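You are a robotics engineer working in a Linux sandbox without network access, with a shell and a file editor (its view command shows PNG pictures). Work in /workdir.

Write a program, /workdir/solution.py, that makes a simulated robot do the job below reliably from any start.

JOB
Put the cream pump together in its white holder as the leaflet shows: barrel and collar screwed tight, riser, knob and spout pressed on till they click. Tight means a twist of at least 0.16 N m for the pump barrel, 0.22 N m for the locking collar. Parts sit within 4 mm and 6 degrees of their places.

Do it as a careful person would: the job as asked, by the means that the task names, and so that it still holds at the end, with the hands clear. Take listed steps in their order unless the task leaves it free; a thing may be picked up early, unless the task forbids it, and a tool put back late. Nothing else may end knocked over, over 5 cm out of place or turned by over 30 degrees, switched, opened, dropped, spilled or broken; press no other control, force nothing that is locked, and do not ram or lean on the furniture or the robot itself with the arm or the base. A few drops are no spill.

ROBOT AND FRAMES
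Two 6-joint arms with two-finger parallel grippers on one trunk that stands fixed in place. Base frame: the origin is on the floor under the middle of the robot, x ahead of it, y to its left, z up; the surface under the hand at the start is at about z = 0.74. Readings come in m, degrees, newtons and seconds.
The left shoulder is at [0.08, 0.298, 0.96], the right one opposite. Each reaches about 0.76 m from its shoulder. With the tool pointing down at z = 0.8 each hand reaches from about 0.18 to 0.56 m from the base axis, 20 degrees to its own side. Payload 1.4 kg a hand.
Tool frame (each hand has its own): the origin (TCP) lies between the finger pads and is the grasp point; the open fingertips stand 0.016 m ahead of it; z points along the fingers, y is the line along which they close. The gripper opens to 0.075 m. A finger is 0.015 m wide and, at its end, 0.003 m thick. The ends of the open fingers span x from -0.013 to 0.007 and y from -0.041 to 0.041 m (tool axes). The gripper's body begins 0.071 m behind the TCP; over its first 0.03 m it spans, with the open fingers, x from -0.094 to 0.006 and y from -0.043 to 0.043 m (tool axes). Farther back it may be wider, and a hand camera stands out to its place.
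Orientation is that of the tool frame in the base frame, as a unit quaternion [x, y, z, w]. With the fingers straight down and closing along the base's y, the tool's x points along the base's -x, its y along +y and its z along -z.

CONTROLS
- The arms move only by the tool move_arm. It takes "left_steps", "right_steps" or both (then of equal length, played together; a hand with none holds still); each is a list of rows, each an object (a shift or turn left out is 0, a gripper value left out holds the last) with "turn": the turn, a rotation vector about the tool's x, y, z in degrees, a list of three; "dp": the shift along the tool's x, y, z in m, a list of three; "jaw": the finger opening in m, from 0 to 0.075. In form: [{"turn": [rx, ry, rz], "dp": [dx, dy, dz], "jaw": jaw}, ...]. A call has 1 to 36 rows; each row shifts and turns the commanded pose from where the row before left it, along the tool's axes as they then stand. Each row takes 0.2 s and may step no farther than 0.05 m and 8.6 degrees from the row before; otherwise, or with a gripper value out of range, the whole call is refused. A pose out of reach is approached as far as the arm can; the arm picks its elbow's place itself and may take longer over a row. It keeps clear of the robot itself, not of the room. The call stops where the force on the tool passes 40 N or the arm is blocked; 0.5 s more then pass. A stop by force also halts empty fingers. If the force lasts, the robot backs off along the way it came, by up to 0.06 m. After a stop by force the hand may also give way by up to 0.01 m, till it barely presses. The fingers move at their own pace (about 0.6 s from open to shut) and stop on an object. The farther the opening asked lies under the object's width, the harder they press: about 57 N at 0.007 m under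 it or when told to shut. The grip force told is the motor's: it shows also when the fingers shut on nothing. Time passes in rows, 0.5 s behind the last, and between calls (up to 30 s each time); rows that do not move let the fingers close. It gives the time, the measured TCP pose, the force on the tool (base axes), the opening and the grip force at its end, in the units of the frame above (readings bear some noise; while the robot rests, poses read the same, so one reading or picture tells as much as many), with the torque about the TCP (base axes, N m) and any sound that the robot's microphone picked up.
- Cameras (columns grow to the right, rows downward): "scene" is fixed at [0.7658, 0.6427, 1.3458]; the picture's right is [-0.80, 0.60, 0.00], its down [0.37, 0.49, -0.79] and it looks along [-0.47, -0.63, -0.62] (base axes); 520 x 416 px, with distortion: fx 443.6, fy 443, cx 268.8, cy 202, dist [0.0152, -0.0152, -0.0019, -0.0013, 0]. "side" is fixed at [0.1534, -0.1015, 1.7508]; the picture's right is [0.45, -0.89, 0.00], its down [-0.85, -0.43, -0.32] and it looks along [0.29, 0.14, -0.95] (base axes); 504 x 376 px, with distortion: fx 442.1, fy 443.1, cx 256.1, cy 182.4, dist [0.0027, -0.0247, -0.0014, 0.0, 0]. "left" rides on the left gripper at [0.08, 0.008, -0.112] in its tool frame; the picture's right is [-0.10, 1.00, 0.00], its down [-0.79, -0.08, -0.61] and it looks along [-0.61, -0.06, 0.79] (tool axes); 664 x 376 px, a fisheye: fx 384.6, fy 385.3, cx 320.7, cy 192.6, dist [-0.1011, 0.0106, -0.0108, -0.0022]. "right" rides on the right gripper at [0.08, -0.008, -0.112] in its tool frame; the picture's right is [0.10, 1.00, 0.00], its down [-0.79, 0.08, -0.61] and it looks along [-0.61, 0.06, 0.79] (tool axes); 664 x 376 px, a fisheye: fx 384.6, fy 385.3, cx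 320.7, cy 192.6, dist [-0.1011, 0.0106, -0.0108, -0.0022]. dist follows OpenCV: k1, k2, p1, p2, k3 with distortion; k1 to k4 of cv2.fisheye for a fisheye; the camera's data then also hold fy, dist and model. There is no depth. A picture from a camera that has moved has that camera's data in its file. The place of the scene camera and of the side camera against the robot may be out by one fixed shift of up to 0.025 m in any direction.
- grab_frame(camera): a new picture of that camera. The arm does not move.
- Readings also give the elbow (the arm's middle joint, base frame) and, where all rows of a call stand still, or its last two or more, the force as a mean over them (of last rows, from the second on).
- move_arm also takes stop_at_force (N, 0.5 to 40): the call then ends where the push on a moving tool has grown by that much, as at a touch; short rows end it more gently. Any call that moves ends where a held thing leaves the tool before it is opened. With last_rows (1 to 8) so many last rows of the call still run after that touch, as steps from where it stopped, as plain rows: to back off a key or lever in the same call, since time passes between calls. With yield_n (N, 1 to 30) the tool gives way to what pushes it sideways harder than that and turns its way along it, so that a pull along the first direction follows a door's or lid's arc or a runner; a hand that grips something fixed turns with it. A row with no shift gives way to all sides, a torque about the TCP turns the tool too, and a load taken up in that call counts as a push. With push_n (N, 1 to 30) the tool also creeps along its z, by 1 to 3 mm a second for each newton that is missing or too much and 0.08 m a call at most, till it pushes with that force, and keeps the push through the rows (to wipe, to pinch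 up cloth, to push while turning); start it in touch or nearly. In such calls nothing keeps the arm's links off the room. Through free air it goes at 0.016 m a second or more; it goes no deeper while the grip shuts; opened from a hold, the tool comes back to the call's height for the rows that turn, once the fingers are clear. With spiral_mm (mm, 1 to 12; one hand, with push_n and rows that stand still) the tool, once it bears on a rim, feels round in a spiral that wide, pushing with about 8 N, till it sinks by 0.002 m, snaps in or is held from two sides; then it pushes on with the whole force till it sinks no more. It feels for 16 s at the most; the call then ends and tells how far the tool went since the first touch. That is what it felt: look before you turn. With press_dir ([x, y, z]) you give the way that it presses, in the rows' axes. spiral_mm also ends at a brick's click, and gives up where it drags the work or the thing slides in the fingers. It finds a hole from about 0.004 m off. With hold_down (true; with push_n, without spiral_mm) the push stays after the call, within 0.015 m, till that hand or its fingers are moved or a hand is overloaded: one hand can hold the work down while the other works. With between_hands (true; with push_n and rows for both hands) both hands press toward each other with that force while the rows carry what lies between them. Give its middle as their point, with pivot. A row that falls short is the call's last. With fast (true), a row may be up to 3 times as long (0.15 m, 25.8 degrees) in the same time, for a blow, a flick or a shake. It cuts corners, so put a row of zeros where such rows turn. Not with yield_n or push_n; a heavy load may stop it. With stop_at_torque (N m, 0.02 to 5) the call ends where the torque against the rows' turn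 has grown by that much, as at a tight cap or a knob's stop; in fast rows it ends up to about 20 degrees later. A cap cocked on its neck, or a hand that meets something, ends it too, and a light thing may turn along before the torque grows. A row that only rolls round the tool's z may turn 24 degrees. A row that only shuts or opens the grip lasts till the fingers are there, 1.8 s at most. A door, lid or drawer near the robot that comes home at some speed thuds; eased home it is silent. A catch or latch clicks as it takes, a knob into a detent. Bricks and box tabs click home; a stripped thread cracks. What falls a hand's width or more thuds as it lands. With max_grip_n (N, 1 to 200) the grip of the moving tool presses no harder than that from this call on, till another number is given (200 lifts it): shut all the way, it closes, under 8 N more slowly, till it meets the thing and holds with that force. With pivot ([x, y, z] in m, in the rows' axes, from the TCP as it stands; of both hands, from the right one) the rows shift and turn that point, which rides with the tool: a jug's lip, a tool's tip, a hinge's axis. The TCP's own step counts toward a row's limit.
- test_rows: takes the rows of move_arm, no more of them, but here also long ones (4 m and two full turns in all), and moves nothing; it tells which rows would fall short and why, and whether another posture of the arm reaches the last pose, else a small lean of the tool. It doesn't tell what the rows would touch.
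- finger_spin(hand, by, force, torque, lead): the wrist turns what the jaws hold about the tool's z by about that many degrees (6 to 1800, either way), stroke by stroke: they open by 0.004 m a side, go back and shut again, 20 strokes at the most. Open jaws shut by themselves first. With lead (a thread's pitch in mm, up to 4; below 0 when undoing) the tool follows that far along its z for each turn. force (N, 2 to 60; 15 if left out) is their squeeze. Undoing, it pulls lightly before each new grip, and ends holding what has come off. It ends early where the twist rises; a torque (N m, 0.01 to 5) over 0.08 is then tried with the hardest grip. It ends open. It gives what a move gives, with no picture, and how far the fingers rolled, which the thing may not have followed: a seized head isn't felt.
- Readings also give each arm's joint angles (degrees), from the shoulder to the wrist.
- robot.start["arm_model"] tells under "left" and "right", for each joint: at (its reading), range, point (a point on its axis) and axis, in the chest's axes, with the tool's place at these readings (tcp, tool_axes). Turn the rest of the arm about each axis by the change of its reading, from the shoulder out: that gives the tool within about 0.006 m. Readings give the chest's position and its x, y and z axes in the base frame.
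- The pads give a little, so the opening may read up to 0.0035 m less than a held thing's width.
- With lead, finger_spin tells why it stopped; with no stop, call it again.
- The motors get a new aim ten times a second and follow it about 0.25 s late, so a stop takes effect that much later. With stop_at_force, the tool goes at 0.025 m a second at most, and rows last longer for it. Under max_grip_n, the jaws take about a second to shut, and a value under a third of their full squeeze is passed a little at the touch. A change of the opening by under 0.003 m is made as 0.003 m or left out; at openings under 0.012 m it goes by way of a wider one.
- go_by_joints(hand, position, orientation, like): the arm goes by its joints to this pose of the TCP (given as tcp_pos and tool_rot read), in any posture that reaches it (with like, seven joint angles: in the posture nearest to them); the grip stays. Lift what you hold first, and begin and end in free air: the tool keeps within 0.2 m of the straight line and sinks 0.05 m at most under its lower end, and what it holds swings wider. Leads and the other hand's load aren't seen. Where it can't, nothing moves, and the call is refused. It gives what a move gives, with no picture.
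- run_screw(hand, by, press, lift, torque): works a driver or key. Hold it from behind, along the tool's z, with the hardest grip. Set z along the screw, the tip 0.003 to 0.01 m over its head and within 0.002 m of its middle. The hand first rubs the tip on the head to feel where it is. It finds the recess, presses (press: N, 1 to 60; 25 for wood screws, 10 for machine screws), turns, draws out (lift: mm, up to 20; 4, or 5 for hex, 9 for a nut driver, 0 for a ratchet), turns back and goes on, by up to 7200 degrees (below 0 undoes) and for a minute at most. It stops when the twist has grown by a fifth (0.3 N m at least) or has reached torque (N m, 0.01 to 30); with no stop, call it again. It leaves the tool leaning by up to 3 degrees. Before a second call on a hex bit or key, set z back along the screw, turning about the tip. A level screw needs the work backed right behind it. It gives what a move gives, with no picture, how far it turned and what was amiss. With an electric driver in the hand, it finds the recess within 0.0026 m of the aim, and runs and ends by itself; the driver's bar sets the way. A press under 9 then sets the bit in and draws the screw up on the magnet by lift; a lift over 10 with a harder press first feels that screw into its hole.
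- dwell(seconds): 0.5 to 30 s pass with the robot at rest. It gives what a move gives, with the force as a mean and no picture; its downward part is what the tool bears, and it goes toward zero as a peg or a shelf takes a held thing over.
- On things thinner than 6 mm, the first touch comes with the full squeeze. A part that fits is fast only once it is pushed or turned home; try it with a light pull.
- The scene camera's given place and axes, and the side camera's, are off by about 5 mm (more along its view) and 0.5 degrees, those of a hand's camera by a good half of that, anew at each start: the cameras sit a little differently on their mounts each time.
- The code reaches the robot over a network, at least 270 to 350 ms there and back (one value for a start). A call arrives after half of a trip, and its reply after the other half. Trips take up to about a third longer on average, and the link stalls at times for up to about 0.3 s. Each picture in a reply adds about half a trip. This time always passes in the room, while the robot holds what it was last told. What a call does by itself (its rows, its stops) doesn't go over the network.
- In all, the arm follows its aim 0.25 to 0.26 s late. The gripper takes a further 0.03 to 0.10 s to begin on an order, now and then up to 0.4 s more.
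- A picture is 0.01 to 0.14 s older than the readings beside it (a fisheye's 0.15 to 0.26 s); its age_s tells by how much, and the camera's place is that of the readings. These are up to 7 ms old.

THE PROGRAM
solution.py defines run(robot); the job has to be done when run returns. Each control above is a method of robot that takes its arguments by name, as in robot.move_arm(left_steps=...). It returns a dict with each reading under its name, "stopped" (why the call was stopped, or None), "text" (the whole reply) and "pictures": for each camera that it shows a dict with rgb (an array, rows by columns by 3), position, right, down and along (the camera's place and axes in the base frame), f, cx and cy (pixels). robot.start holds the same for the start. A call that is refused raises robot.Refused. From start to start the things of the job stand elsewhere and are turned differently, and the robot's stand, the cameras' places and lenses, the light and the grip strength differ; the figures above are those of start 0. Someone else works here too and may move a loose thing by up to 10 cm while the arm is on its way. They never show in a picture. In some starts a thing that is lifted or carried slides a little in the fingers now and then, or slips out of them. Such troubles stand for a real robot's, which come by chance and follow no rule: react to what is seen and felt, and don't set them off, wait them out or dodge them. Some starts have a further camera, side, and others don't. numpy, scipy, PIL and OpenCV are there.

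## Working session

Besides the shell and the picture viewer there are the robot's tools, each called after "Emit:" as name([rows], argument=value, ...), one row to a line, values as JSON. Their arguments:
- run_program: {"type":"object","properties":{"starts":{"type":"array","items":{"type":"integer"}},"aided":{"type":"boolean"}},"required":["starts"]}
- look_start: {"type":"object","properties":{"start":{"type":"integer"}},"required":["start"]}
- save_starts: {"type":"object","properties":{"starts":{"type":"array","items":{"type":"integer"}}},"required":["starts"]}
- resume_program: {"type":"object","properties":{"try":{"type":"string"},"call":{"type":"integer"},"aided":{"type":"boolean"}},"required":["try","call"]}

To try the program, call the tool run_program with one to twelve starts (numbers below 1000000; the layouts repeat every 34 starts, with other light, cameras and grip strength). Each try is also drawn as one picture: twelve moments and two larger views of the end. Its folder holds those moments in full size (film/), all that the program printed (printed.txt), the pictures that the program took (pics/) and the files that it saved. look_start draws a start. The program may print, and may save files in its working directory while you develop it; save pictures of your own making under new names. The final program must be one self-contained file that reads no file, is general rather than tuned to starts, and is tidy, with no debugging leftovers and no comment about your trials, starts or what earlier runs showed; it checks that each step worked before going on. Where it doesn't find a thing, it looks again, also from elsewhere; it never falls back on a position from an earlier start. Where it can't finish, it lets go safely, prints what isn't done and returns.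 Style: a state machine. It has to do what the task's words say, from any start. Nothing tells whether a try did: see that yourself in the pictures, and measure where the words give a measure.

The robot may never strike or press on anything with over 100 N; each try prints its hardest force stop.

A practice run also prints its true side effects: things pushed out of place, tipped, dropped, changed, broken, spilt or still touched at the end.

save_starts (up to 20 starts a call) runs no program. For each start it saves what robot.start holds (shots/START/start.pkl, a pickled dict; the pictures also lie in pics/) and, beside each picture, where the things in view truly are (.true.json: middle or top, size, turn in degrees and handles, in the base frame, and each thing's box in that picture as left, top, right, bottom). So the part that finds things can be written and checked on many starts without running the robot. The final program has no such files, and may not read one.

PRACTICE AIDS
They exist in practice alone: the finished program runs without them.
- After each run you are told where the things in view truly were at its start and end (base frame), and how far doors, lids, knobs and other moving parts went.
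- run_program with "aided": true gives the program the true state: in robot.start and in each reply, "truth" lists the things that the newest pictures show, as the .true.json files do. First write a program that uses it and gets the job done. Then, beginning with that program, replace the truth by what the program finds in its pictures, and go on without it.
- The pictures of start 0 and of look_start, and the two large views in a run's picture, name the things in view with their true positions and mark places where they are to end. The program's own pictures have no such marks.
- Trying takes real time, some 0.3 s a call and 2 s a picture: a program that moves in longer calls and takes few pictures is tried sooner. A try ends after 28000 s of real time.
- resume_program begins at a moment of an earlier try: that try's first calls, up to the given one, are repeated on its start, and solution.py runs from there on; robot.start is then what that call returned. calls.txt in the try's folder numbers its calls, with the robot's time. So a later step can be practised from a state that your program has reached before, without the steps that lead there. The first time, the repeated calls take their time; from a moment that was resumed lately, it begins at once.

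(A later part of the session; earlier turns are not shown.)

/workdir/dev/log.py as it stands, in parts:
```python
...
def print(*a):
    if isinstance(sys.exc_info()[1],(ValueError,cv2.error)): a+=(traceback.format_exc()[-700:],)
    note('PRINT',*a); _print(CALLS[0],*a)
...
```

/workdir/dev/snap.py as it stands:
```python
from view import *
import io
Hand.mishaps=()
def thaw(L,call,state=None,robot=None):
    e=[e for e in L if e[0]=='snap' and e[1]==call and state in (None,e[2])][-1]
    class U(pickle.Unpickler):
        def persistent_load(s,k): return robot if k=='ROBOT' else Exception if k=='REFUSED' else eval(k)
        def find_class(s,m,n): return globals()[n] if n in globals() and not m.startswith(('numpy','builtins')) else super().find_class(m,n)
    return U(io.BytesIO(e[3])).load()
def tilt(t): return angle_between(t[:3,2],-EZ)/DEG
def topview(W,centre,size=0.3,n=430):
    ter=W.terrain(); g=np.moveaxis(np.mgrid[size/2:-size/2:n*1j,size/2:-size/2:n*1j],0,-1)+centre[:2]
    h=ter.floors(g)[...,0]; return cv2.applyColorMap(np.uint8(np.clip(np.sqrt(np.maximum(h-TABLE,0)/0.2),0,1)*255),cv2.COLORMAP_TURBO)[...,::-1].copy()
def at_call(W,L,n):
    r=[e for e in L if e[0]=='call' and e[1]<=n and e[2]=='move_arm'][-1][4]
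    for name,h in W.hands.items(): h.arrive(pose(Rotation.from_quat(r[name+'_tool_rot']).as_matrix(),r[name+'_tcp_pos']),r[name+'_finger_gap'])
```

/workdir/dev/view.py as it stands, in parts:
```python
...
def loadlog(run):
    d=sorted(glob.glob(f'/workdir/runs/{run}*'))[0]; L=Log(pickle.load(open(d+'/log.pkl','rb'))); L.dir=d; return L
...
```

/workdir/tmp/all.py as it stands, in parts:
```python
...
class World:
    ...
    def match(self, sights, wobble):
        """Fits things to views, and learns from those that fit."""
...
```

```bash
cd /workdir && cat dev/x25.py; cat dev/log.py; cat dev/rs.py; cat dev/view.py
```

```text
# experiment: let some parts fall on their way
DROP={}
_bring=Handler.bring
def bring_drop(self,arm,place):
    if not DROP:
        rng=DROP['rng']=np.random.default_rng(int(abs(self.things['holder'].centre()[0])*1e6))
        DROP['parts']={rng.choice(['first ball','second ball']),*rng.choice(['knob','collar','cover','body'],2,replace=False),*rng.choice(['barrel','riser','spring','plunger'],2,replace=False)}
    name=arm.load.name
    if name in DROP['parts']:
        DROP['parts'].remove(name); route=arm.route(arm.posture_for(arm.tool_for(place)))
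        if route:
            way=route[1]; k=DROP['rng'].integers(1,min(len(way),7)+1); arm.follow(way[:k])
            note('DROP',where(arm.load)); arm.jaws(arm.hand.gap+0.009); arm.jaws(SHUT)
    return _bring(self,arm,place)
Handler.bring=bring_drop
# ---- dev logging wrapper ----
import sys,functools,faulthandler,resource
def rel(a,b): return (to_twist(inverse(a)@b)/spread(1,1)).round(1)
VERBOSE=False
def note(*a):
    LOG.append(('note',CALLS[0],' '.join(map(str,a))))
_print=print
def save_notes(): open('notes.txt','w').write(''.join('%d %s\n'%e[1:] for e in LOG if e[0]=='note'))
def print(*a):
    if isinstance(sys.exc_info()[1],(ValueError,cv2.error)): a+=(traceback.format_exc()[-700:],)
    note('PRINT',*a); _print(CALLS[0],*a)
def wrap(cls,name,pre=None,post=None):
    f=getattr(cls,name)
    @functools.wraps(f)
    def g(self,*a,**k):
        if pre: pre(self,*a,**k)
        r=f(self,*a,**k)
        if post: post(r,self,*a,**k)
        return r
    setattr(cls,name,g)
def tilt(t): return angle_between(t[:3,2],-EZ)/DEG
def where(t): p=t.pose(); return '%s %s t%.0f y%.0f'%(t.name,(t.centre()*1e3).round(),angle_between(p[:3,2],EZ)/DEG,heading(p[:3,0])/DEG) if t.known else t.name+' UNKNOWN'
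class Pk(pickle.Pickler):
    def persistent_id(s,o):
        if isinstance(o,Spy): return 'ROBOT'
        if isinstance(o,type) and o.__name__=='Refused': return 'REFUSED'
        if isinstance(o,(Shape,Step)) or (isinstance(o,type) and o.__module__==Shape.__module__):
            for k,v in globals().items():
                if v is o: return k
            for i,v in enumerate(STEPS):
                if v is o: return 'STEPS[%d]'%i
        return None
def freeze(job,state):
    import io
    for a in job.fitter.arms.values(): a.reply={k:v for k,v in a.reply.items() if k!='pictures'}
    b=io.BytesIO(); Pk(b).dump(job); LOG.append(('snap',CALLS[0],state,b.getvalue()))
def thaw(data,robot):
    import io
    class U(pickle.Unpickler):
        def persistent_load(s,k): return robot if k=='ROBOT' else robot.Refused if k=='REFUSED' else eval(k)
        def find_class(s,m,n): return globals()[n] if n in globals() and not m.startswith(('numpy','builtins')) else super().find_class(m,n)
    return U(io.BytesIO(data)).load()
def state_pre(name):
    def pre(job):
        note('==',name,job.step.part if job.steps else '','t=%.0f cpu=%.0f'%(max(a.reply.get('time_s',0) for a in job.fitter.arms.values()),time.process_time()),'mem=%d'%(resource.getrusage(resource.RUSAGE_SELF).ru_maxrss/1024))
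        if name in ('plan','survey'): save_notes()
        if name in ('plan','insert','fasten','check','survey','recover'): freeze(job,name)
    return pre
for _n,_f in list(vars(Job).items()):
    if callable(_f) and _n not in ('__init__','run','free_hands') and _f.__code__.co_argcount==1: wrap(Job,_n,state_pre(_n))
def plan_post(r,job):
    c=job.carry
    if c: note('  plan',where(job.thing),'|',c.hand.name,'cost %.1f'%c.cost,'at',c.grasp.point*1e3,'tilt %.0f>%.0f'%(tilt(job.thing.pose()@c.grasp.tool),tilt(c.goal@c.grasp.tool)),'seat' if c.to_seat else ('to',(c.goal[:3,3]*1e3).round(),c.goal[2,2].round(1)))
wrap(Job,'plan',None,plan_post)
wrap(Handler,'survey',None,lambda r,s,*a,**k:[note('    ',where(t)) for t in s.things.values()])
def learn_post(r,w,view,*things):
    note('    look',view.hand.name[0],*['%s %.2f/%.0f'%(t.name,f.share,f.expected) for t,f in zip(things,r)],rel(things[0].pose(),things[-1].pose()) if len(things)>1 else rel(np.eye(4),things[0].local) if things and things[0].held() else where(things[0]) if things else '')
wrap(World,'learn',None,learn_post)
wrap(Handler,'sees',None,lambda r,*a,**k: r or note('    NOT SEEN'))
def arm_state(arm): return 'strain %s F %s gap %.1f'%((arm.strain()/MM).round(1),arm.force().round(),arm.hand.gap*1e3)
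def seat_state(s,arm,step): return '%s %s'%(rel(s.seat_of(step),s.things[step.part].pose()),arm_state(arm))
for _n in ('align','offer','lower','feel','peck','screw','press','measure'):
    wrap(Fitter,_n,(lambda n:lambda s,arm,step,*a,**k:note('  >',n,seat_state(s,arm,step)) if n in ('feel','peck') else None)(_n),(lambda n:lambda r,s,arm,step,*a,**k:note('  <',n,r,seat_state(s,arm,step)))(_n))
wrap(Handler,'grip',None,lambda r,s,arm,thing,grasp:note('  < grip',arm_state(arm),'off',rel(inverse(grasp.tool),thing.local)))
wrap(Handler,'watch',None,lambda r,s,arm,*a,**k:note('  < watch',arm.name,r))
wrap(Arm,'torque_about',None,lambda r,arm,p:LOG.append(('torque',CALLS[0],r)))
RESUME=None
Hand.mishaps=()
def run(robot):
    robot=Spy(robot); faulthandler.enable(open('fault.txt','w'))
    try:
        if RESUME:
            L=pickle.load(open(f'/workdir/runs/{RESUME[0]}/log.pkl','rb')); e=[e for e in L if e[0]=='snap' and e[1]==RESUME[1] and e[2]==RESUME[2]][0]
            job=thaw(e[3],robot); CALLS[0]=RESUME[1]; del L
            job.start=getattr(job,RESUME[2])
        else: job=Job(robot)
        job.PATIENCE=3; job.run()
    except BaseException: print(traceback.format_exc()[-900:])
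    save_log(); save_notes()
"rs.py RUN CALL part [x y]: replay a survey from its snapshot, print the tests for a part"
from snap import *
run,call,part=sys.argv[1],int(sys.argv[2]),sys.argv[3]; L=loadlog(run)
C={e[1]:e for e in L if e[0]=='call'}
class Robot:
    Refused=KeyError; n=call
    def nxt(s,kind):
        s.n+=1
        if C[s.n][2]!=kind: print('stop at',s.n,kind); raise SystemExit
        return C[s.n][4]
    def move_arm(s,**k): return {**s.nxt('move_arm'),'text':''}
    def grab_frame(s,camera):
        r=s.nxt('grab_frame'); return {'pictures':{camera:{**r['pictures'][camera],'rgb':picture_at(L,s.n).rgb}}}
R=Robot(); job=thaw(L,call,'survey',R); job.troubles=(Setback,)
_t=Search.test; _c=Search.candidates; _o=Search.outline_places
def desc(sh,p): return '%s t%.0f y%.0f'%((carry(p,sh.centre)*1e3).round(),angle_between(p[:3,2],EZ)/DEG,heading(p[:3,2] if abs(p[2,2])<.9 else p[:3,0])/DEG)
def test(s,t,p):
    r=_t(s,t,p)
    if t.name==part: print('  test',desc(t.shape,r[1]),'%.2f'%r[0])
    return r
def cand(s,sh,a,busy):
    r=_c(s,sh,a,busy)
    if sh is SHAPES[part]:
        global S,BUSY; S,BUSY=s,busy
        for sc,p in r: print('  cand',a,'%.1f'%sc,desc(sh,p))
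        ims=np.hstack([np.uint8(busy*200+s.free*55)[::-1,::-1]]); cv2.imwrite('../tmp/b.png',cv2.resize(ims,None,fx=3,fy=3,interpolation=0))
    return r
Search.test=test; Search.candidates=cand
job.survey()
for t in job.things.values():
    if t.shape in GRIPS: print(t.name,t.known and desc(t.shape,t.pose()))
if len(sys.argv)>4:
    x,y=float(sys.argv[4]),float(sys.argv[5]); near=length(BENCH-(x,y))<0.03; print('busy share',BUSY[near].mean(),'free',S.free[near].mean())
    t=job.things[part]; t.known=False
    for a in range(len(ATTITUDES[t.shape])):
        for sc,p in _c(S,t.shape,a,near)[:3]: print(a,'%.1f'%sc,desc(t.shape,p),'%.2f'%_t(S,t,p)[0])
    im=np.max([c.edges()[c.cells(BENCH[...,0],BENCH[...,1],S.floor+0.01)] for c in S.charts],0)
    cv2.imwrite('../tmp/a.png',cv2.resize(np.vstack([np.uint8(im*300)[::-1,::-1],np.uint8(BUSY*200+S.free*55)[::-1,::-1]]),None,fx=3,fy=3,interpolation=0))
"view.py RUN call[,call..] [thing|-] [size]: overlays of logged fits (red=before, green/magenta=after)"
from lib import *
class Log(list): pass
def loadlog(run):
    d=sorted(glob.glob(f'/workdir/runs/{run}*'))[0]; L=Log(pickle.load(open(d+'/log.pkl','rb'))); L.dir=d; return L
def picture_at(L,n):
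    G=[e for e in L if e[0]=='call' and 'pictures' in e[4]]; k=next(k for k,e in enumerate(G) if e[1]>=n); cam,p=next(iter(G[k][4]['pictures'].items()))
    F=sorted(glob.glob(L.dir+'/pics/*.png'),key=lambda f:int(os.path.basename(f).split('_')[0]))[-len(G):]; assert F[k].endswith(cam+'.png')
    return Picture({**p,'rgb':cv2.imread(F[k])[...,::-1].copy()},None)
def draw(L,n,focus=None,size=None,px=480,plain=False):
    n=next(e[1] for e in L if e[0]=='call' and e[1]>=n and 'pictures' in e[4]); p=picture_at(L,n); F=[e for e in L if e[0]=='fit' and e[1]==n]
    lab=f'{n} '+' '.join(f'{e[3][:6]}:{e[6]:.2f}' for e in F)
    if not F: return p.rgb,lab
    hand=inverse(F[0][8])@F[0][10]; scr=[(PALM,hand)]+[(FINGERS[s],hand@shifted(y=s*F[0][9]/2)) for s in (-1,1)]
    e=next((e for e in F if e[3]==focus),F[-1]); sh=SHAPES[e[3]]
    if focus=='-':
        im=cv2.resize(p.rgb,None,fx=1.4,fy=1.4,interpolation=cv2.INTER_CUBIC)
        for e in F:
            o=seen_outline(p,SHAPES[e[3]],e[5],scr)
            for u in (p.project(carry(e[5],o.points))+.5)*1.4-.5: cv2.circle(im,tuple((u*16).astype(int)),12,(0,255,0) if e[6]>0.4 else (255,0,0),-1,cv2.LINE_AA,4)
        return im,lab
    return zoom(p,carry(e[5],sh.centre),size or sh.radius*2.3,px,[] if plain else [(SHAPES[f[3]],f[5]) for f in F],scr+[(SHAPES[f[3]],f[5]) for f in F],F[0][8][2,:3],0.7),lab
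if __name__=='__main__':
    L=loadlog(sys.argv[1]); focus=sys.argv[3] if len(sys.argv)>3 else None; size=float(sys.argv[4]) if len(sys.argv)>4 else None
    R=[draw(L,int(n.rstrip('p')),focus,size,plain=n.endswith('p')) for n in sys.argv[2].split(',')]
    grid([r[0] for r in R],2 if focus=='-' else 4,'/workdir/tmp/a.png',1,[r[1] for r in R])
```

```bash
cd /workdir/dev && python - <<'E'
from snap import *
L=loadlog('057_start21')
seen_=None
for e in L:
    if e[0]=='truth' and e[1]>140:
        s=[(t['name'],np.round(np.array(t.get('middle',t.get('top',[0,0,0])))*1e3).astype(int).tolist()) for t in e[2] if 'ball' in t['name']]
        if s and s!=seen_: print(e[1],s); seen_=s
E
```

```text
141 [('valve ball', [0, 0, 0]), ('valve ball', [0, 0, 0])]
```

View /workdir/runs/057_start21/film.png

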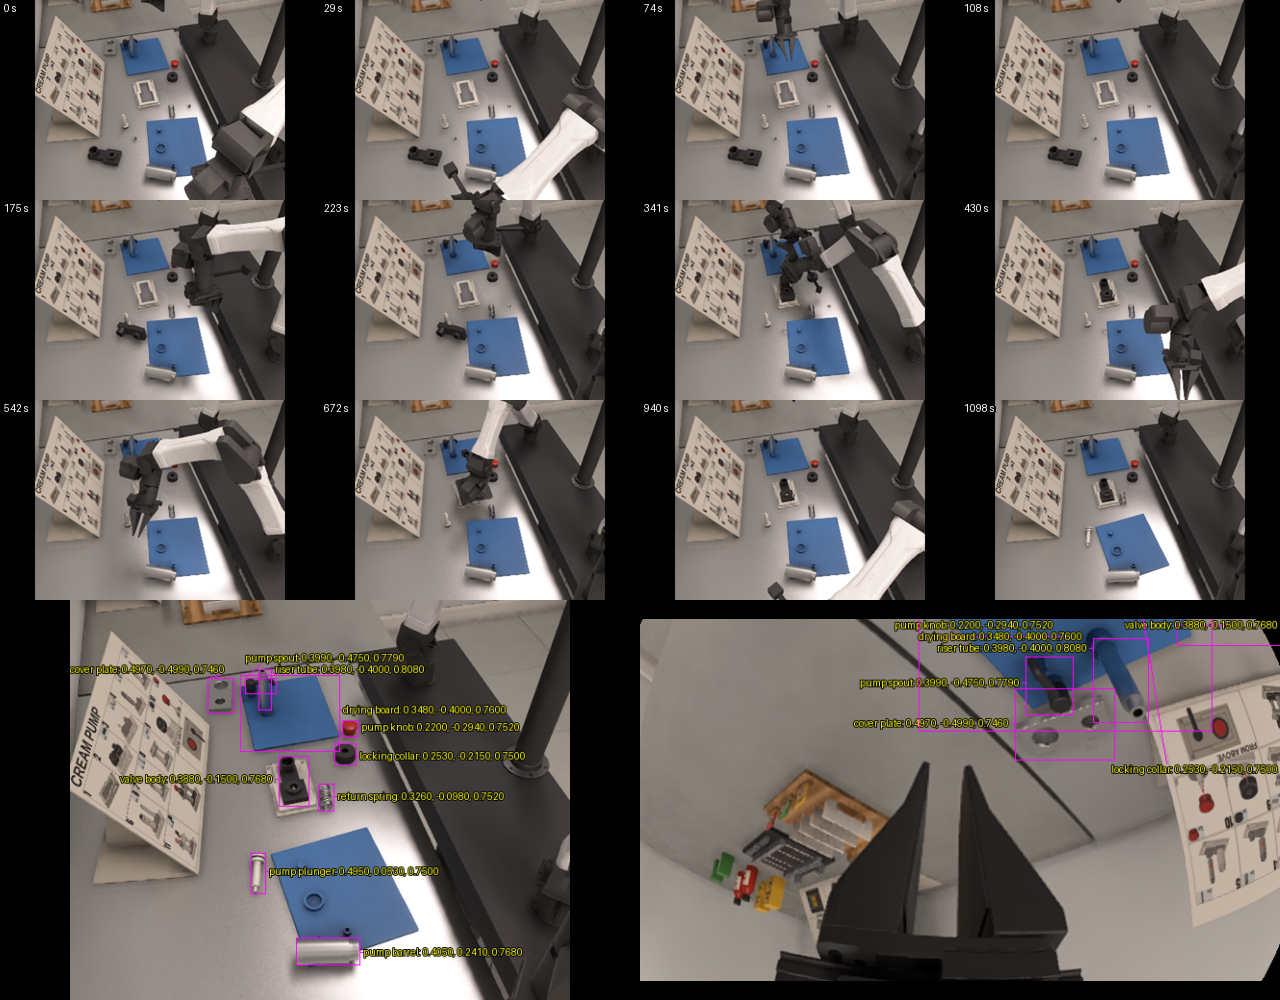

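```bash
cd /workdir/dev && python - <<'E'
from snap import *
L=loadlog('057_start21')
seen_=None
for e in L:
    if e[0]=='truth' and e[1]>140:
        s=[{k:v for k,v in t.items() if k not in('box','boxes','size')} for t in e[2] if 'ball' in t['name']]
        s=str(s)[:300]
        if s!='[]' and s!=seen_ and e[1]<260: print(e[1],s); seen_=s
E
cat ../src/15_models.py; cat ../src/40_world.py
```

```text
141 [{'name': 'valve ball', 'centre': [0.231, -0.037, 0.747], 'yaw': -35.0, 'tilt': 0, 'foot_top_z': [0.74, 0.754]}, {'name': 'valve ball', 'centre': [0.438, 0.039, 0.747], 'yaw': -144.0, 'tilt': 107, 'foot_top_z': [0.737, 0.757]}]
143 [{'name': 'valve ball', 'centre': [0.232, -0.037, 0.771], 'yaw': -35.0, 'tilt': 0, 'foot_top_z': [0.764, 0.778]}, {'name': 'valve ball', 'centre': [0.438, 0.039, 0.747], 'yaw': -144.0, 'tilt': 107, 'foot_top_z': [0.737, 0.757]}]
145 [{'name': 'valve ball', 'centre': [0.365, -0.102, 0.816], 'yaw': -86.0, 'tilt': 0, 'foot_top_z': [0.809, 0.823]}, {'name': 'valve ball', 'centre': [0.438, 0.039, 0.747], 'yaw': -144.0, 'tilt': 107, 'foot_top_z': [0.737, 0.757]}]
146 [{'name': 'valve ball', 'centre': [0.365, -0.102, 0.775], 'yaw': -86.0, 'tilt': 0, 'foot_top_z': [0.768, 0.782]}, {'name': 'valve ball', 'centre': [0.438, 0.039, 0.747], 'yaw': -144.0, 'tilt': 107, 'foot_top_z': [0.737, 0.757]}]
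230 [{'name': 'valve ball', 'centre': [0.365, -0.102, 0.775], 'yaw': -86.0, 'tilt': 0, 'foot_top_z': [0.768, 0.782]}, {'name': 'valve ball', 'centre': [0.438, 0.04, 0.747], 'yaw': -143.0, 'tilt': 107, 'foot_top_z': [0.737, 0.757]}]
231 [{'name': 'valve ball', 'centre': [0.365, -0.102, 0.775], 'yaw': -86.0, 'tilt': 0, 'foot_top_z': [0.768, 0.782]}, {'name': 'valve ball', 'centre': [0.438, 0.04, 0.77], 'yaw': -143.0, 'tilt': 108, 'foot_top_z': [0.76, 0.78]}]
233 [{'name': 'valve ball', 'centre': [0.365, -0.102, 0.775], 'yaw': -86.0, 'tilt': 0, 'foot_top_z': [0.768, 0.782]}, {'name': 'valve ball', 'centre': [0.388, -0.124, 0.801], 'yaw': -69.0, 'tilt': 108, 'foot_top_z': [0.791, 0.811]}]
236 [{'name': 'valve ball', 'centre': [0.365, -0.102, 0.775], 'yaw': -86.0, 'tilt': 0, 'foot_top_z': [0.768, 0.782]}, {'name': 'valve ball', 'centre': [0.389, -0.123, 0.798], 'yaw': -68.0, 'tilt': 108, 'foot_top_z': [0.788, 0.808]}]
237 [{'name': 'valve ball', 'centre': [0.365, -0.102, 0.775], 'yaw': -86.0, 'tilt': 0, 'foot_top_z': [0.768, 0.782]}, {'name': 'valve ball', 'centre': [0.388, -0.121, 0.795], 'yaw': -69.0, 'tilt': 108, 'foot_top_z': [0.785, 0.805]}]
238 [{'name': 'valve ball', 'centre': [0.365, -0.102, 0.775], 'yaw': -86.0, 'tilt': 0, 'foot_top_z': [0.768, 0.782]}, {'name': 'valve ball', 'centre': [0.388, -0.12, 0.795], 'yaw': -69.0, 'tilt': 108, 'foot_top_z': [0.785, 0.805]}]
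240 [{'name': 'valve ball', 'centre': [0.365, -0.102, 0.775], 'yaw': -86.0, 'tilt': 0, 'foot_top_z': [0.768, 0.782]}, {'name': 'valve ball', 'centre': [0.386, -0.121, 0.794], 'yaw': -70.0, 'tilt': 107, 'foot_top_z': [0.784, 0.804]}]
244 [{'name': 'valve ball', 'centre': [0.365, -0.102, 0.775], 'yaw': -86.0, 'tilt': 0, 'foot_top_z': [0.768, 0.782]}, {'name': 'valve ball', 'centre': [0.386, -0.121, 0.791], 'yaw': -70.0, 'tilt': 107, 'foot_top_z': [0.78, 0.801]}]
245 [{'name': 'valve ball', 'centre': [0.365, -0.102, 0.775], 'yaw': -86.0, 'tilt': 0, 'foot_top_z': [0.768, 0.782]}, {'name': 'valve ball', 'centre': [0.386, -0.121, 0.789], 'yaw': -70.0, 'tilt': 107, 'foot_top_z': [0.779, 0.799]}]
246 [{'name': 'valve ball', 'centre': [0.365, -0.102, 0.775], 'yaw': -86.0, 'tilt': 1, 'foot_top_z': [0.768, 0.782]}, {'name': 'valve ball', 'centre': [0.388, -0.119, 0.769], 'yaw': -74.0, 'tilt': 113, 'foot_top_z': [0.758, 0.78]}]
# The parts stand on z = 0. Holder, body and cover have x toward the riser's end.
BARREL_X, RISER_X = -29.0, 35.0

HOLDER = Shape("plain", [box(-72, 72, -42.6, 42.6, -7, 0), box(-66.8, 8.8, -38.3, 38.3, 0, 10),
                         box(8.8, 66.8, -30.2, 30.2, 0, 10)],
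               [box(-55.6, -2.4, -26.7, 26.7, 0, 10), box(-2.4, 55.6, -18.7, 18.7, 0, 10)], step=3)
POCKET = Shape("dark", [box(-58, 0, -29, 29, 9, 10), box(0, 58, -21, 21, 9, 10)], step=6)      # its mouth
BODY = Shape("dark", [box(-55, -3.2, -25.9, 25.9, 0, 20.2), box(-3.2, 55, -18, 18, 0, 20.2),
                      post(32.6, 20.2, 30.4, BARREL_X), post(31.8, 20.2, 41.5, RISER_X)],
             [post(16.3, 16, 30.4, BARREL_X), post(22.7, 22, 41.5, RISER_X)])
BALL = Shape("chrome", [Sphere(14, 7)], step=1.2)
BARREL = Shape("plain", [post(41.2, 0, 85.4), post(34.1, 85.4, 101)],
               [post(34, 0, 12), post(29.5, 12, 101)])
RISER = Shape("plain", [post(22, 0, 108.6), post(15.9, 108.6, 121.2)], [post(9.3, 0, 121.2)])
SPRING = Shape("coil", [post(24, 0, 55)])
PLUNGER = Shape("plain", [post(25.6, 0, 13.6), post(13.9, 13.6, 64.8), post(8, 64.8, 75)],
                marks=[post(25.6, 4.7, 8.8)])
COVER = Shape("plain", [box(-59.3, 60.7, -28.1, 28.1, 9.5, 12.9), box(-59.3, 60.7, -28.1, -25.3, 0, 9.5),
                        box(-59.3, 60.7, 25.3, 28.1, 0, 9.5)],
              [post(diameter, *span, x) for diameter, x in ((34.9, BARREL_X), (23.9, RISER_X))
               for span in ((9.5, 12.9), (0, 9.5))])
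COLLAR = Shape("dark", [post(49.5, 0, 20.4)], [post(35, 0, 16.5), post(15.4, 16.5, 20.4)])
KNOB = Shape("red", [post(28.6, 0, 14.2), post(35.3, 14.2, 22.3)])
SPOUT = Shape("dark", [post(24.4, 0, 27.4), Cylinder(10.3, (0, 0, 22), (0, -52.6, 22)),
                       Cylinder(10.3, (0, -50.6, 22), (0, -56, 15.4)), post(10.3, 7.6, 17.4, 0, -56)])

PLATE = box(-120, 120, -100, 100, -8, 0)
BOARD = Shape("blue", [PLATE], step=6)
RING = (-10, 57)        # a rest on the left board that a ball can lie in
LEFT_RESTS = Shape("plain", [post(14, 0, 16, 65, 57), post(36.5, 0, 9.5, *RING),
                             post(14, 0, 8, -85, 57), post(14, 0, 8, -85, 17)],
                   [post(27, 0, 9.5, *RING)])
RIGHT_RESTS = Shape("plain", [post(31, 0, 20, 0, 50), post(22, 0, 16, 75, 75),
                              box(65, 85, 35, 41, 0, 31)])
SCREWS = Shape("plain", [post(8, -1, 0.5, 66, y) for y in (-36.6, 36.6)])
LEAFLET = Shape("plain", [Hull(rectangle(-210, 210, -96, 96, 0), rectangle(-210, 210, -2, 2, 265))],
                step=12)
CHEST = Shape("dark", [box(0, 166, -440, 440, 800, 860)], step=12)
NECK = Shape("dark", [post(100, 860, 1300)], step=12)
NEIGHBOUR = Shape("plain", [box(200, 900, -150, 150, 740, 850)], step=50)       # the work of others


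def finger(side, opening=0.0):
    """The solids of one finger in the tool's axes."""
    levels = [(-6.1, 5.9, 0, 2.75, 16), (-28.7, 5.5, 0.7, 7.6, -9.8), (-39.1, 5.3, 1.6, 12.3, -21),
              (-57.4, 6, 3.2, 17.1, -34), (-95, 6.7, 3.2, 22.2, -48.5), (-95, 7.4, 4, 24.9, -62)]
    faces = [rectangle(x0, x1, side * (y0 + opening / 2), side * (y1 + opening / 2), z)
             for x0, x1, y0, y1, z in levels]
    return [Hull(a, b) for a, b in zip(faces, faces[1:])]


FINGERS = {side: Shape("dark", finger(side), step=3) for side in (-1, 1)}
FINGERTIPS = {side: finger(side)[0].skin(3.5 * MM) for side in (-1, 1)}
PALM = Shape("dark", [box(-96, 8, -56, 56, -88, -60), post(62, -200, -88, -44)], step=6)
CAMERA = Shape("dark", [box(-14, 70, -10, 10, -126, -112), box(64, 98, -20, 20, -132, -98)], step=4)
LINKS = {1: Shape("plain", [post(90, 70, 290)], step=15),
         2: Shape("plain", [Cylinder(90, (-30, 0, 0), (-60, 0, 245))], step=12),
         3: Shape("dark", [box(-92, 34, -36, 36, -34, 106)], step=8)}
SHAPES = {"holder": HOLDER, "left board": BOARD, "right board": BOARD, "leaflet": LEAFLET,
          "body": BODY, "first ball": BALL, "second ball": BALL, "barrel": BARREL, "riser": RISER,
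          "spring": SPRING, "plunger": PLUNGER, "cover": COVER, "collar": COLLAR, "knob": KNOB,
          "spout": SPOUT}
FITTINGS = {"left board": LEFT_RESTS, "right board": RIGHT_RESTS, "holder": SCREWS}
GOOD_FIT = 0.42     # the share of an outline that lies on edges
WORKPLACE = 0.51    # how far the parts may lie to either side of the holder
TABLE_EDGE = 0.24   # how far the table goes on from the holder toward the robot


class View:
    """A picture with its camera's frame and the pieces of the robot that may be in it."""

    def __init__(self, world, hand, picture):
        self.hand, self.camera, self.picture = hand, hand.camera, picture
        back = inverse(hand.camera.pose())
        pieces = hand.pieces()[1:4] + world.other(hand).pieces()
        self.robot = [(shape, back @ place) for shape, place in pieces]

    def keep(self):
        """Gives the view a frame of its own, so that it stays of use when the hand moves on."""
        self.camera = Frame(self.hand.belief, self.camera, np.eye(4), np.zeros(6))
        self.camera.attach(None)
        return self

    def wobble(self):
        if self.camera is self.hand.camera:
            return self.hand.wobble()
        return self.camera.unseen_move(spread(0.2, 1), self.camera.pose())

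    def shows(self, thing):
        points = carry(seen(self.camera, thing), thing.shape.skin[::7])
        return (self.picture.shows(self.picture.project(points)) & (length(points) < 0.45)).mean() > 0.1


class World:
    def __init__(self, start):
        self.belief = Belief()
        self.hands = {name: Hand(self.belief, name, start) for name in ("left", "right")}
        self.things = {name: Thing(self.belief, name, shape) for name, shape in SHAPES.items()}

    def known(self):
        return [thing for thing in self.things.values() if thing.known]

    def loose(self):
        """The parts that aren't built in yet."""
        return [thing for thing in self.things.values() if thing.shape in GRIPS and thing.parent is None]

    def pieces(self, but=()):
        """The shapes of the robot's chest and of the known things, with their poses."""
        things = [thing for thing in self.known() if thing not in but]
        return [(CHEST, np.eye(4)), *((thing.shape, thing.pose()) for thing in things),
                *((FITTINGS[thing.name], thing.pose()) for thing in things if thing.name in FITTINGS)]

    def other(self, hand):
        return self.hands["right" if hand.name == "left" else "left"]

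    def middle(self):
        """The y of the middle of this job's place. Others work to both sides of it."""
        return self.things["holder"].pose()[1, 3]

    def ring_offset(self, thing):
        """For a ball in the ring, where it lies from the ring's middle. Otherwise None."""
        offset = thing.centre() - carry(self.things["left board"].pose(), np.r_[RING, 7] * MM)
        return offset * (1, 1, 0) if thing.shape is BALL and length(offset) < 0.013 else None

    def terrain(self, but=(), hand=None):
        """What is in the way: the things, the surroundings and perhaps one hand with its arm."""
        neighbours = [(NEIGHBOUR, shifted(y=self.middle() + side * (WORKPLACE + 0.21))) for side in (-1, 1)]
        return Terrain([(NECK, np.eye(4)), *neighbours, *self.pieces(but), *(hand.pieces() if hand else ())])

    def screens(self, view, but=()):
        """All that may hide something in a view, in its camera's frame."""
        back, pieces = inverse(view.camera.pose()), self.pieces(but)
        if any(thing.shape is BODY and thing.held() for thing in but):
            pieces.append((POCKET, self.things["holder"].pose()))
        return [(shape, back @ place) for shape, place in pieces] + view.robot

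    def fit(self, sights, wobble):
        """Fits things to views all together. Each sight is a view and a thing."""
        guesses = [(view.picture, thing.shape, seen(view.camera, thing), self.screens(view, [thing]))
                   for view, thing in sights]
        rows = np.vstack([self.belief.between(view.camera, thing)[1] for view, thing in sights])
        slack = block_diag(*(slack_of(*guess[1:3]) for guess in guesses))
        return fit_outlines(guesses, rows @ (self.belief.covariance + 6 * wobble) @ rows.T + slack)

    def match(self, sights, wobble):
        """Fits things to views, and learns from those that fit."""
        fits = self.fit(sights, wobble)
        good = [((view.camera, thing), fit, slack_of(thing.shape, fit.relative))
                for (view, thing), fit in zip(sights, fits) if fit.share > GOOD_FIT]
        if good:
            pairs, good_fits, slacks = zip(*good)
            self.belief.observe(pairs, good_fits, block_diag(*slacks), wobble)
        return fits

    def learn(self, view, *things):
        """Places the camera by the things at rest, and then fits each of these."""
        resting = [thing for thing in self.known() if not thing.held() and thing not in things
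                   and thing.shape is not LEAFLET and view.shows(thing)]
        anchors = [thing for thing in resting + list(things) if not thing.held() and thing.shape is not BALL]
        sights = [(view, thing) for thing in anchors]
        fits = dict(zip(anchors, self.match(sights, view.wobble()))) if sights else {}
        for thing in things:
            if thing not in fits or fits[thing].share < GOOD_FIT:
                in_other_hand = thing.held() and thing.parent is not view.hand
                wobble = thing.wobble() + (thing.parent.wobble() if in_other_hand else 0)
                fits[thing], = self.match([(view, thing)], wobble)
        return [fits[thing] for thing in things]

    def reconsider(self, view, thing):
        """Puts a thing at a pose that may be taken for the believed one, if it fits clearly better."""
        def merit(move):
            thing.move_axes(move)
            fits = self.fit([(view, thing)], 0)
            thing.move_axes(inverse(move))
            return merit_of(fits)

        moves = [np.eye(4), *thing.lookalikes()]
        merits = [merit(move) for move in moves]
        if max(merits) > max(merits[0] + 0.6, 1):
            thing.move_axes(moves[np.argmax(merits)])

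    def match_fingers(self, hand, picture):
        """Learns from the fingers in the picture how the camera sits on the hand."""
        jaws = Shape("dark", finger(-1, picture.gap / MM) + finger(1, picture.gap / MM))
        relative, rows = self.belief.between(hand.camera, hand)
        slack = np.diag(spread(0.1, 0.15) ** 2)
        prior = 2 * rows @ self.belief.covariance @ rows.T + slack
        fit, = fit_outlines([(picture, jaws, relative, [(PALM, relative)])], prior)
        if fit.share > 0.4:
            self.belief.observe([(hand.camera, hand)], [fit], slack, 0)
        return fit
```

```bash
cd /workdir/runs && python - <<'E'
import glob,re
n=0
for f in sorted(glob.glob('0[45]*/notes.txt')):
    if f[:3] not in('041','051','052','055','057','054'): continue
    L=open(f).read().split('\n'); state=''
    for i,l in enumerate(L):
        m=re.match(r'\d+ == (\w+) (.*) t=',l)
        if m: state=m.group(1)+' '+m.group(2)
        if '< grip' in l: n+=1
        if 'NOT SEEN' in l:
            print(f[:12],state,'|',L[i-1][:50].strip(),'| after grip' if '< grip' in L[i-2] else '')
print(n,'grips')
E
```

```text
041_start116 fetch first ball | 97     look l first ball 0.42/8 [ -81.  -140.4   1 | after grip
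041_start127 fetch spring | 341     look r spring 0.36/34 [168.7 -21.9 -45.7 | after grip
041_start127 fetch plunger | 380     look r plunger 0.34/28 [ 137.6 -105.7  -12 | after grip
041_start129 fetch body | 46     look l spring 0.26/35 spring [422.  34. 754 
041_start129 fetch body | 48     look l spring 0.28/43 spring [422.  34. 754 
041_start131 fetch first ball | 164     look l first ball 0.29/8 [ -41.5 -155.5 | after grip
051_start112 fetch cover | 468     look r cover 0.05/137 cover [ 607. -342. 
051_start112 fetch cover | 470     look r cover 0.11/227 cover [ 607. -342. 
051_start113 insert barrel | 206     look r barrel 0.38/76 [-91.5 -91.6  51.2 
051_start115 fetch spring | 486     look r spring 0.37/37 [ -88.  -115.    32. | after grip
051_start123 fetch spring | 376     look r spring 0.32/30 [-97.4  97.7 -45.4 - | after grip
051_start125 fetch riser | 298     look r riser 0.42/83 [145.7 -84.  -25.6  3 | after grip
051_start125 recover riser | 319     look r riser 0.08/57 riser [ 452. -308.  8 
051_start125 fetch riser | 360     look r riser 0.34/58 riser [ 492. -342.  7 
051_start125 insert spout | 824     look r spout 0.39/85 [145.  -84.9 -26.2 
051_start132 fetch second ball | 118     look r 
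052_start136 insert spring | 352     look l spring 0.39/33 [-141.9  -81.5   33. 
052_start136 fetch knob | 680     look r knob 0.01/46 knob [ 599. -152.  752 
052_start136 fetch knob | 682     look r knob 0.02/45 knob [ 599. -152.  752 
052_start138 fetch body | 46     look l body 0.03/122 body [211. 120. 762.] 
052_start138 fetch body | 48     look l body 0.03/125 body [211. 120. 762.] 
052_start138 fetch spring | 416     look r spring 0.38/36 spring [279. -74. 76 
052_start139 insert spout | 916     look r spout 0.41/77 [138.2 -81.6 -37.2 
052_start142 fetch spring | 421     look r spring 0.37/31 spring [ 582. -103. 
052_start142 fetch spring | 423     look r spring 0.36/41 spring [ 582. -103. 
052_start143 fetch first ball | 93     look l first ball 0.41/9 [  57.8 -139.6  -1 | after grip
052_start144 fetch body | 69     look l body 0.02/61 body [524. 394. 761.] t 
052_start144 fetch body | 71     look l body 0.04/146 body [524. 394. 761.] 
052_start145 fetch cover | 790     look r cover 0.07/196 cover [320. -23. 747 
052_start145 fetch cover | 792     look r cover 0.08/243 cover [320. -23. 747 
054_start11/ fetch knob | 957     look r knob 0.00/0 knob [ 611. -391.  751. 
054_start13/ fetch spring | 614     look r spring 0.37/35 [  18.5 -139.1   -6. | after grip
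054_start4/n fetch second ball | 222     look l second ball 0.32/9 [ -81.3 -140. | after grip
054_start4/n fetch barrel | 243     look r barrel 0.12/85 barrel [476. 109. 76 
054_start4/n fetch barrel | 245     look r barrel 0.22/88 barrel [476. 109. 76 
055_start149 fetch spring | 450     look r spring 0.00/0 spring [645. -70. 769 
055_start150 fetch barrel | 146     look l barrel 0.05/66 barrel [571. 193. 76 
055_start150 fetch barrel | 148     look l barrel 0.04/127 barrel [571. 193. 7 
055_start150 fetch spring | 405     look r spring 0.42/36 spring [ 550. -125. 
055_start150 insert spring | 421     look r spring 0.38/30 [  77.4 -133.1  -19. 
055_start151 fetch first ball | 100     look l first ball 0.37/9 [142.7 109.6   0. | after grip
055_start152 fetch collar | 506     look r collar 0.20/79 [150.9  87.   13.8 | after grip
055_start152 fetch knob | 760     look r knob 0.00/0 [-85.7 148.2  -7.5  -3. | after grip
055_start153 insert spout | 841     look r spout 0.39/81 [144.2 -85.2 -27.7 
055_start154 fetch second ball | 126     look l second ball 0.42/10 [  0.3 169.8 | after grip
055_start154 shift spring | 421     look l spring 0.37/31 [-63.8  63.3 -72.3 - 
055_start154 shift spring | 432     look l spring 0.35/38 spring [358. 294. 76 
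055_start155 fetch second ball | 273     look l second ball 0.29/10 [ -19.4 -148.4 | after grip
055_start155 insert spring | 511     look l spring 0.39/30 [ -77.  -133.    19. 
055_start155 insert spout | 1051     look r spout 0.38/79 [138.2 -81.9 -37.3 
055_start157 fetch body | 46     look l body 0.01/53 body [591. 111. 760.] t 
055_start157 fetch body | 48     look l body 0.04/145 body [591. 111. 760.] 
057_start14/ fetch first ball | 143     look l first ball 0.39/10 [ -80.9 -140.6 | after grip
057_start14/ fetch knob | 1018     look r knob 0.35/48 [-163.1  -21.6   59.2 | after grip
057_start15/ fetch first ball | 94     look l first ball 0.35/9 [142.6 109.6   0.3 | after grip
057_start15/ fetch collar | 687     look r collar 0.40/89 [ -0.  -10.2   0.2 | after grip
057_start16/ fetch cover | 586     look r cover 0.12/166 cover [ 414. -328. 
057_start16/ fetch cover | 588     look r cover 0.08/190 cover [ 414. -328. 
057_start17/ fetch cover | 830     look r cover 0.34/103 cover [ 496. -335. 
057_start17/ fetch cover | 832     look r cover 0.17/151 cover [ 496. -335. 
057_start17/ fetch cover | 872     look r cover 0.29/95 cover [ 497. -335.  7 
057_start17/ fetch cover | 874     look r cover 0.35/134 cover [ 497. -335. 
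057_start18/ insert spout | 1114     look r spout 0.42/78 [144.6 -85.7 -26.2 
057_start20/ fetch second ball | 176     look r second ball 0.41/9 [ 68.7 166.2   0 | after grip
057_start20/ shift collar | 886     look r collar 0.40/77 [-156.6   64.8  -29. 
057_start20/ shift collar | 898     look r collar 0.35/56 collar [ 404. -349. 
057_start21/ fetch second ball | 384     look l second ball 0.33/11 [  36.4 -135.7 | after grip
057_start21/ insert second ball | 386     look l second ball 0.20/10 [  36.4 -135.7 
057_start21/ finish second ball | 401     look l second ball 0.33/11 [  36.4 -135.7 
057_start23/ fetch riser | 543     look r riser 0.30/41 riser [ 533. -207.  7 
057_start23/ fetch collar | 843     look r collar 0.42/83 [ -0.    0.1 -45.3 | after grip
868 grips
```

```bash
cd /workdir/runs && python - <<'E'
import glob,re
for f in sorted(glob.glob('0[45]*/notes.txt')):
    if f[:3] not in('041','051','052','055','057','054'): continue
    L=open(f).read().split('\n')
    for i,l in enumerate(L):
        if '== enter' in l:
            m=re.match(r'\d+ +look \w (\D+) ([\d.]+)/(\d+) (\D+) ([\d.]+)/(\d+)',L[i+1])
            if m and float(m.group(2))<0.4: print(f[:12],L[i+1][:80])
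E
cat ../src/25_fit.py | sed -n 1,40p; cat ../src/38_terrain.py
```

```text
057_start14/ 603     look l barrel 0.00/0 plunger 0.72/87 [  1.4   3.7 164.5  -1.2  -0.7 114.
057_start16/ 516     look r barrel 0.00/0 spring 0.58/45 [ -0.1   0.3 166.5   0.3  -1.5 118.7
057_start17/ 348     look r body 0.00/0 barrel 0.73/74 [   0.3   -2.  -105.2  -25.9   -1.4   
057_start18/ 667     look l barrel 0.00/0 plunger 0.70/82 [ -1.1  -0.2 120.9  -4.4  -0.1 119.
057_start19/ 734     look l barrel 0.00/0 plunger 0.74/81 [ -2.8  -3.5 120.9  -0.9   2.8 122.
057_start20/ 483     look r body 0.00/0 riser 0.57/64 [   0.2   -2.2 -120.6   32.7   -2.5   6
057_start21/ 387     look l body 0.03/75 second ball 0.19/9 [ 0.7  3.3  0.6 21.   4.3 53.8]
057_start23/ 587     look r body 0.00/0 riser 0.76/57 [   1.3    3.9 -179.2   37.1    0.4   5
@dataclass
class Fit:
    relative: np.ndarray        # the shape's pose in the camera's frame
    information: np.ndarray
    support: float              # how much of the outline lies on edges
    expected: float             # how much of it is in view

    @property
    def share(self):
        return self.support / (self.expected + 0.5)

    @property
    def absent(self):
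        """Whether the shape ought to show well, and doesn't."""
        return self.expected > 25 and self.share < 0.28


def merit_of(fits):
    """How much better than by chance these outlines lie on edges."""
    support, expected = sum(fit.support for fit in fits), sum(fit.expected for fit in fits)
    return (support - 0.3 * expected) / np.sqrt(expected + 10)


# Against these backdrops a shape's edges would be taken for the backdrop's own.
BACKDROPS = {SPRING: BARREL, BODY: POCKET}


def seen_outline(picture, shape, relative, screens):
    """The outline less what is out of the picture, or behind or against the screens (shape, pose)."""
    outline = shape.outline(inverse(relative)[:3, 3])
    points = carry(relative, outline.points + 0.3 * MM * outline.normals)
    keep = picture.shows(picture.project(points))
    for screen, place in screens:
        centre = carry(place, screen.centre)
        near = keep & (length(np.cross(unit(points), centre)) < screen.radius)
        if near.any():
            far = 2 if screen is BACKDROPS.get(shape) else 1
            hidden = screen.thickness(inverse(place)[:3, 3], points[near] @ place[:3, :3], 0, far)
            keep[near] = (hidden < 0.02 * MM) | (screen is POCKET) & ~outline.outer[near]
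    return outline[keep]
def skin_of(pieces):
    return np.vstack([carry(place, shape.skin) for shape, place in pieces])


class Terrain:
    """The height of all that stands in the way, on a grid, widened by several margins."""
    MARGINS = (1, 2, 4, 7, 12, 20, 32)
    GRAIN = 0.1 * MM

    def __init__(self, pieces, beneath=None, widest=MARGINS[-1]):
        points = np.clip(skin_of(pieces)[:, :2], (0.04, -0.7), (0.86, 0.7))
        self.beneath, self.corner = beneath, (points.min(0) - 0.04).round(3)
        self.size = np.rint((points.max(0) + 0.04 - self.corner) / MM).astype(int)
        heights = np.full(self.size, TABLE, np.float32)
        for shape, place in pieces:
            self.stamp(heights, shape, place)
        kernels = [cv2.getStructuringElement(kind, (3, 3)) for kind in (cv2.MORPH_RECT, cv2.MORPH_CROSS)]
        heights, levels = np.int16(heights / self.GRAIN + 0.5), []
        for margin in range(1, widest + 1):
            heights = cv2.dilate(heights, kernels[margin % 2])
            if margin in self.MARGINS:
                levels.append(heights)
        self.levels = cv2.merge(levels).reshape(-1, len(levels))

    def cells(self, points):
        return np.clip(np.rint((points[..., :2] - self.corner) / MM).astype(int), 0, self.size - 1)

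    def stamp(self, heights, shape, place):
        cells = self.cells(carry(place, shape.skin))
        low, high = np.maximum(cells.min(0) - 2, 0), np.minimum(cells.max(0) + 3, self.size)
        coarse = 1 if shape.step < 5 * MM else 3
        grid = np.moveaxis(np.mgrid[low[0]:high[0]:coarse, low[1]:high[1]:coarse], 0, -1)
        sky = place[:3, 3] + 1000 * EZ
        floor = np.pad(grid.reshape(-1, 2) * MM + self.corner, ((0, 0), (0, 1)))
        eye, rays = carry(inverse(place), sky), (floor - sky) @ place[:3, :3] / sky[2]
        depth = np.full(len(rays), np.inf)
        for solid in shape.solids:
            enter, leave = solid.crossing(eye, rays)
            depth = np.where(enter < leave, np.minimum(depth, enter), depth)
        for cut in shape.cuts if shape in (HOLDER, COVER) else ():
            enter, leave = cut.crossing(eye, rays)
            depth = np.where(enter < leave, np.maximum(depth, leave), depth)
        tops = (sky[2] - depth).reshape(grid.shape[:2]).repeat(coarse, 0).repeat(coarse, 1)
        patch = heights[low[0]:high[0], low[1]:high[1]]
        np.maximum(patch, tops[:patch.shape[0], :patch.shape[1]], out=patch)

    def tops(self, points):
        """For each margin, the highest top within it of each point, in grains."""
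        cells = self.cells(points)
        tops = self.levels.take(cells[..., 0] * self.size[1] + cells[..., 1], 0)
        return np.maximum(tops, self.beneath.tops(points)) if self.beneath else tops

    def floors(self, points):
        return self.tops(points) * self.GRAIN

    def clearance(self, points):
        room = np.int16(points[..., 2:] / self.GRAIN + 0.5) - self.tops(points)
        return np.minimum(room, np.int16(self.MARGINS) * round(MM / self.GRAIN)).max(-1) * self.GRAIN

    def room(self, hand, postures, gap, load=None):
        """For each posture, the least clearance of the arm beyond what its parts need. `load` is
        a shape with its pose in the hand."""
        if not len(postures):
            return np.zeros(0)
        pieces = hand.pieces(postures, gap)
        tools = pieces[0][1]
        clouds = [(shape.skin, places) for shape, places in pieces]
        clouds += [(FINGERTIPS[side], tools @ shifted(y=side * gap / 2)) for side in FINGERTIPS]
        least = np.full(len(postures), np.inf)
        for points, places in clouds:
            alive = least > -3 * MM
            need = 0.05 * length(carry_all(places[:1], points)[0] - carry(tools[0], 0.01 * EZ))
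            need = np.minimum(np.maximum(need - 0.025 * gap, 0), 12 * MM)
            spare = self.clearance(carry_all(places[alive], points)) - need
            least[alive] = np.minimum(least[alive], spare.min(1))
        if load:
            points = carry_all(tools @ load[1], load[0].skin)
            least = np.minimum(least, self.clearance(points).min(1))
        return least
```

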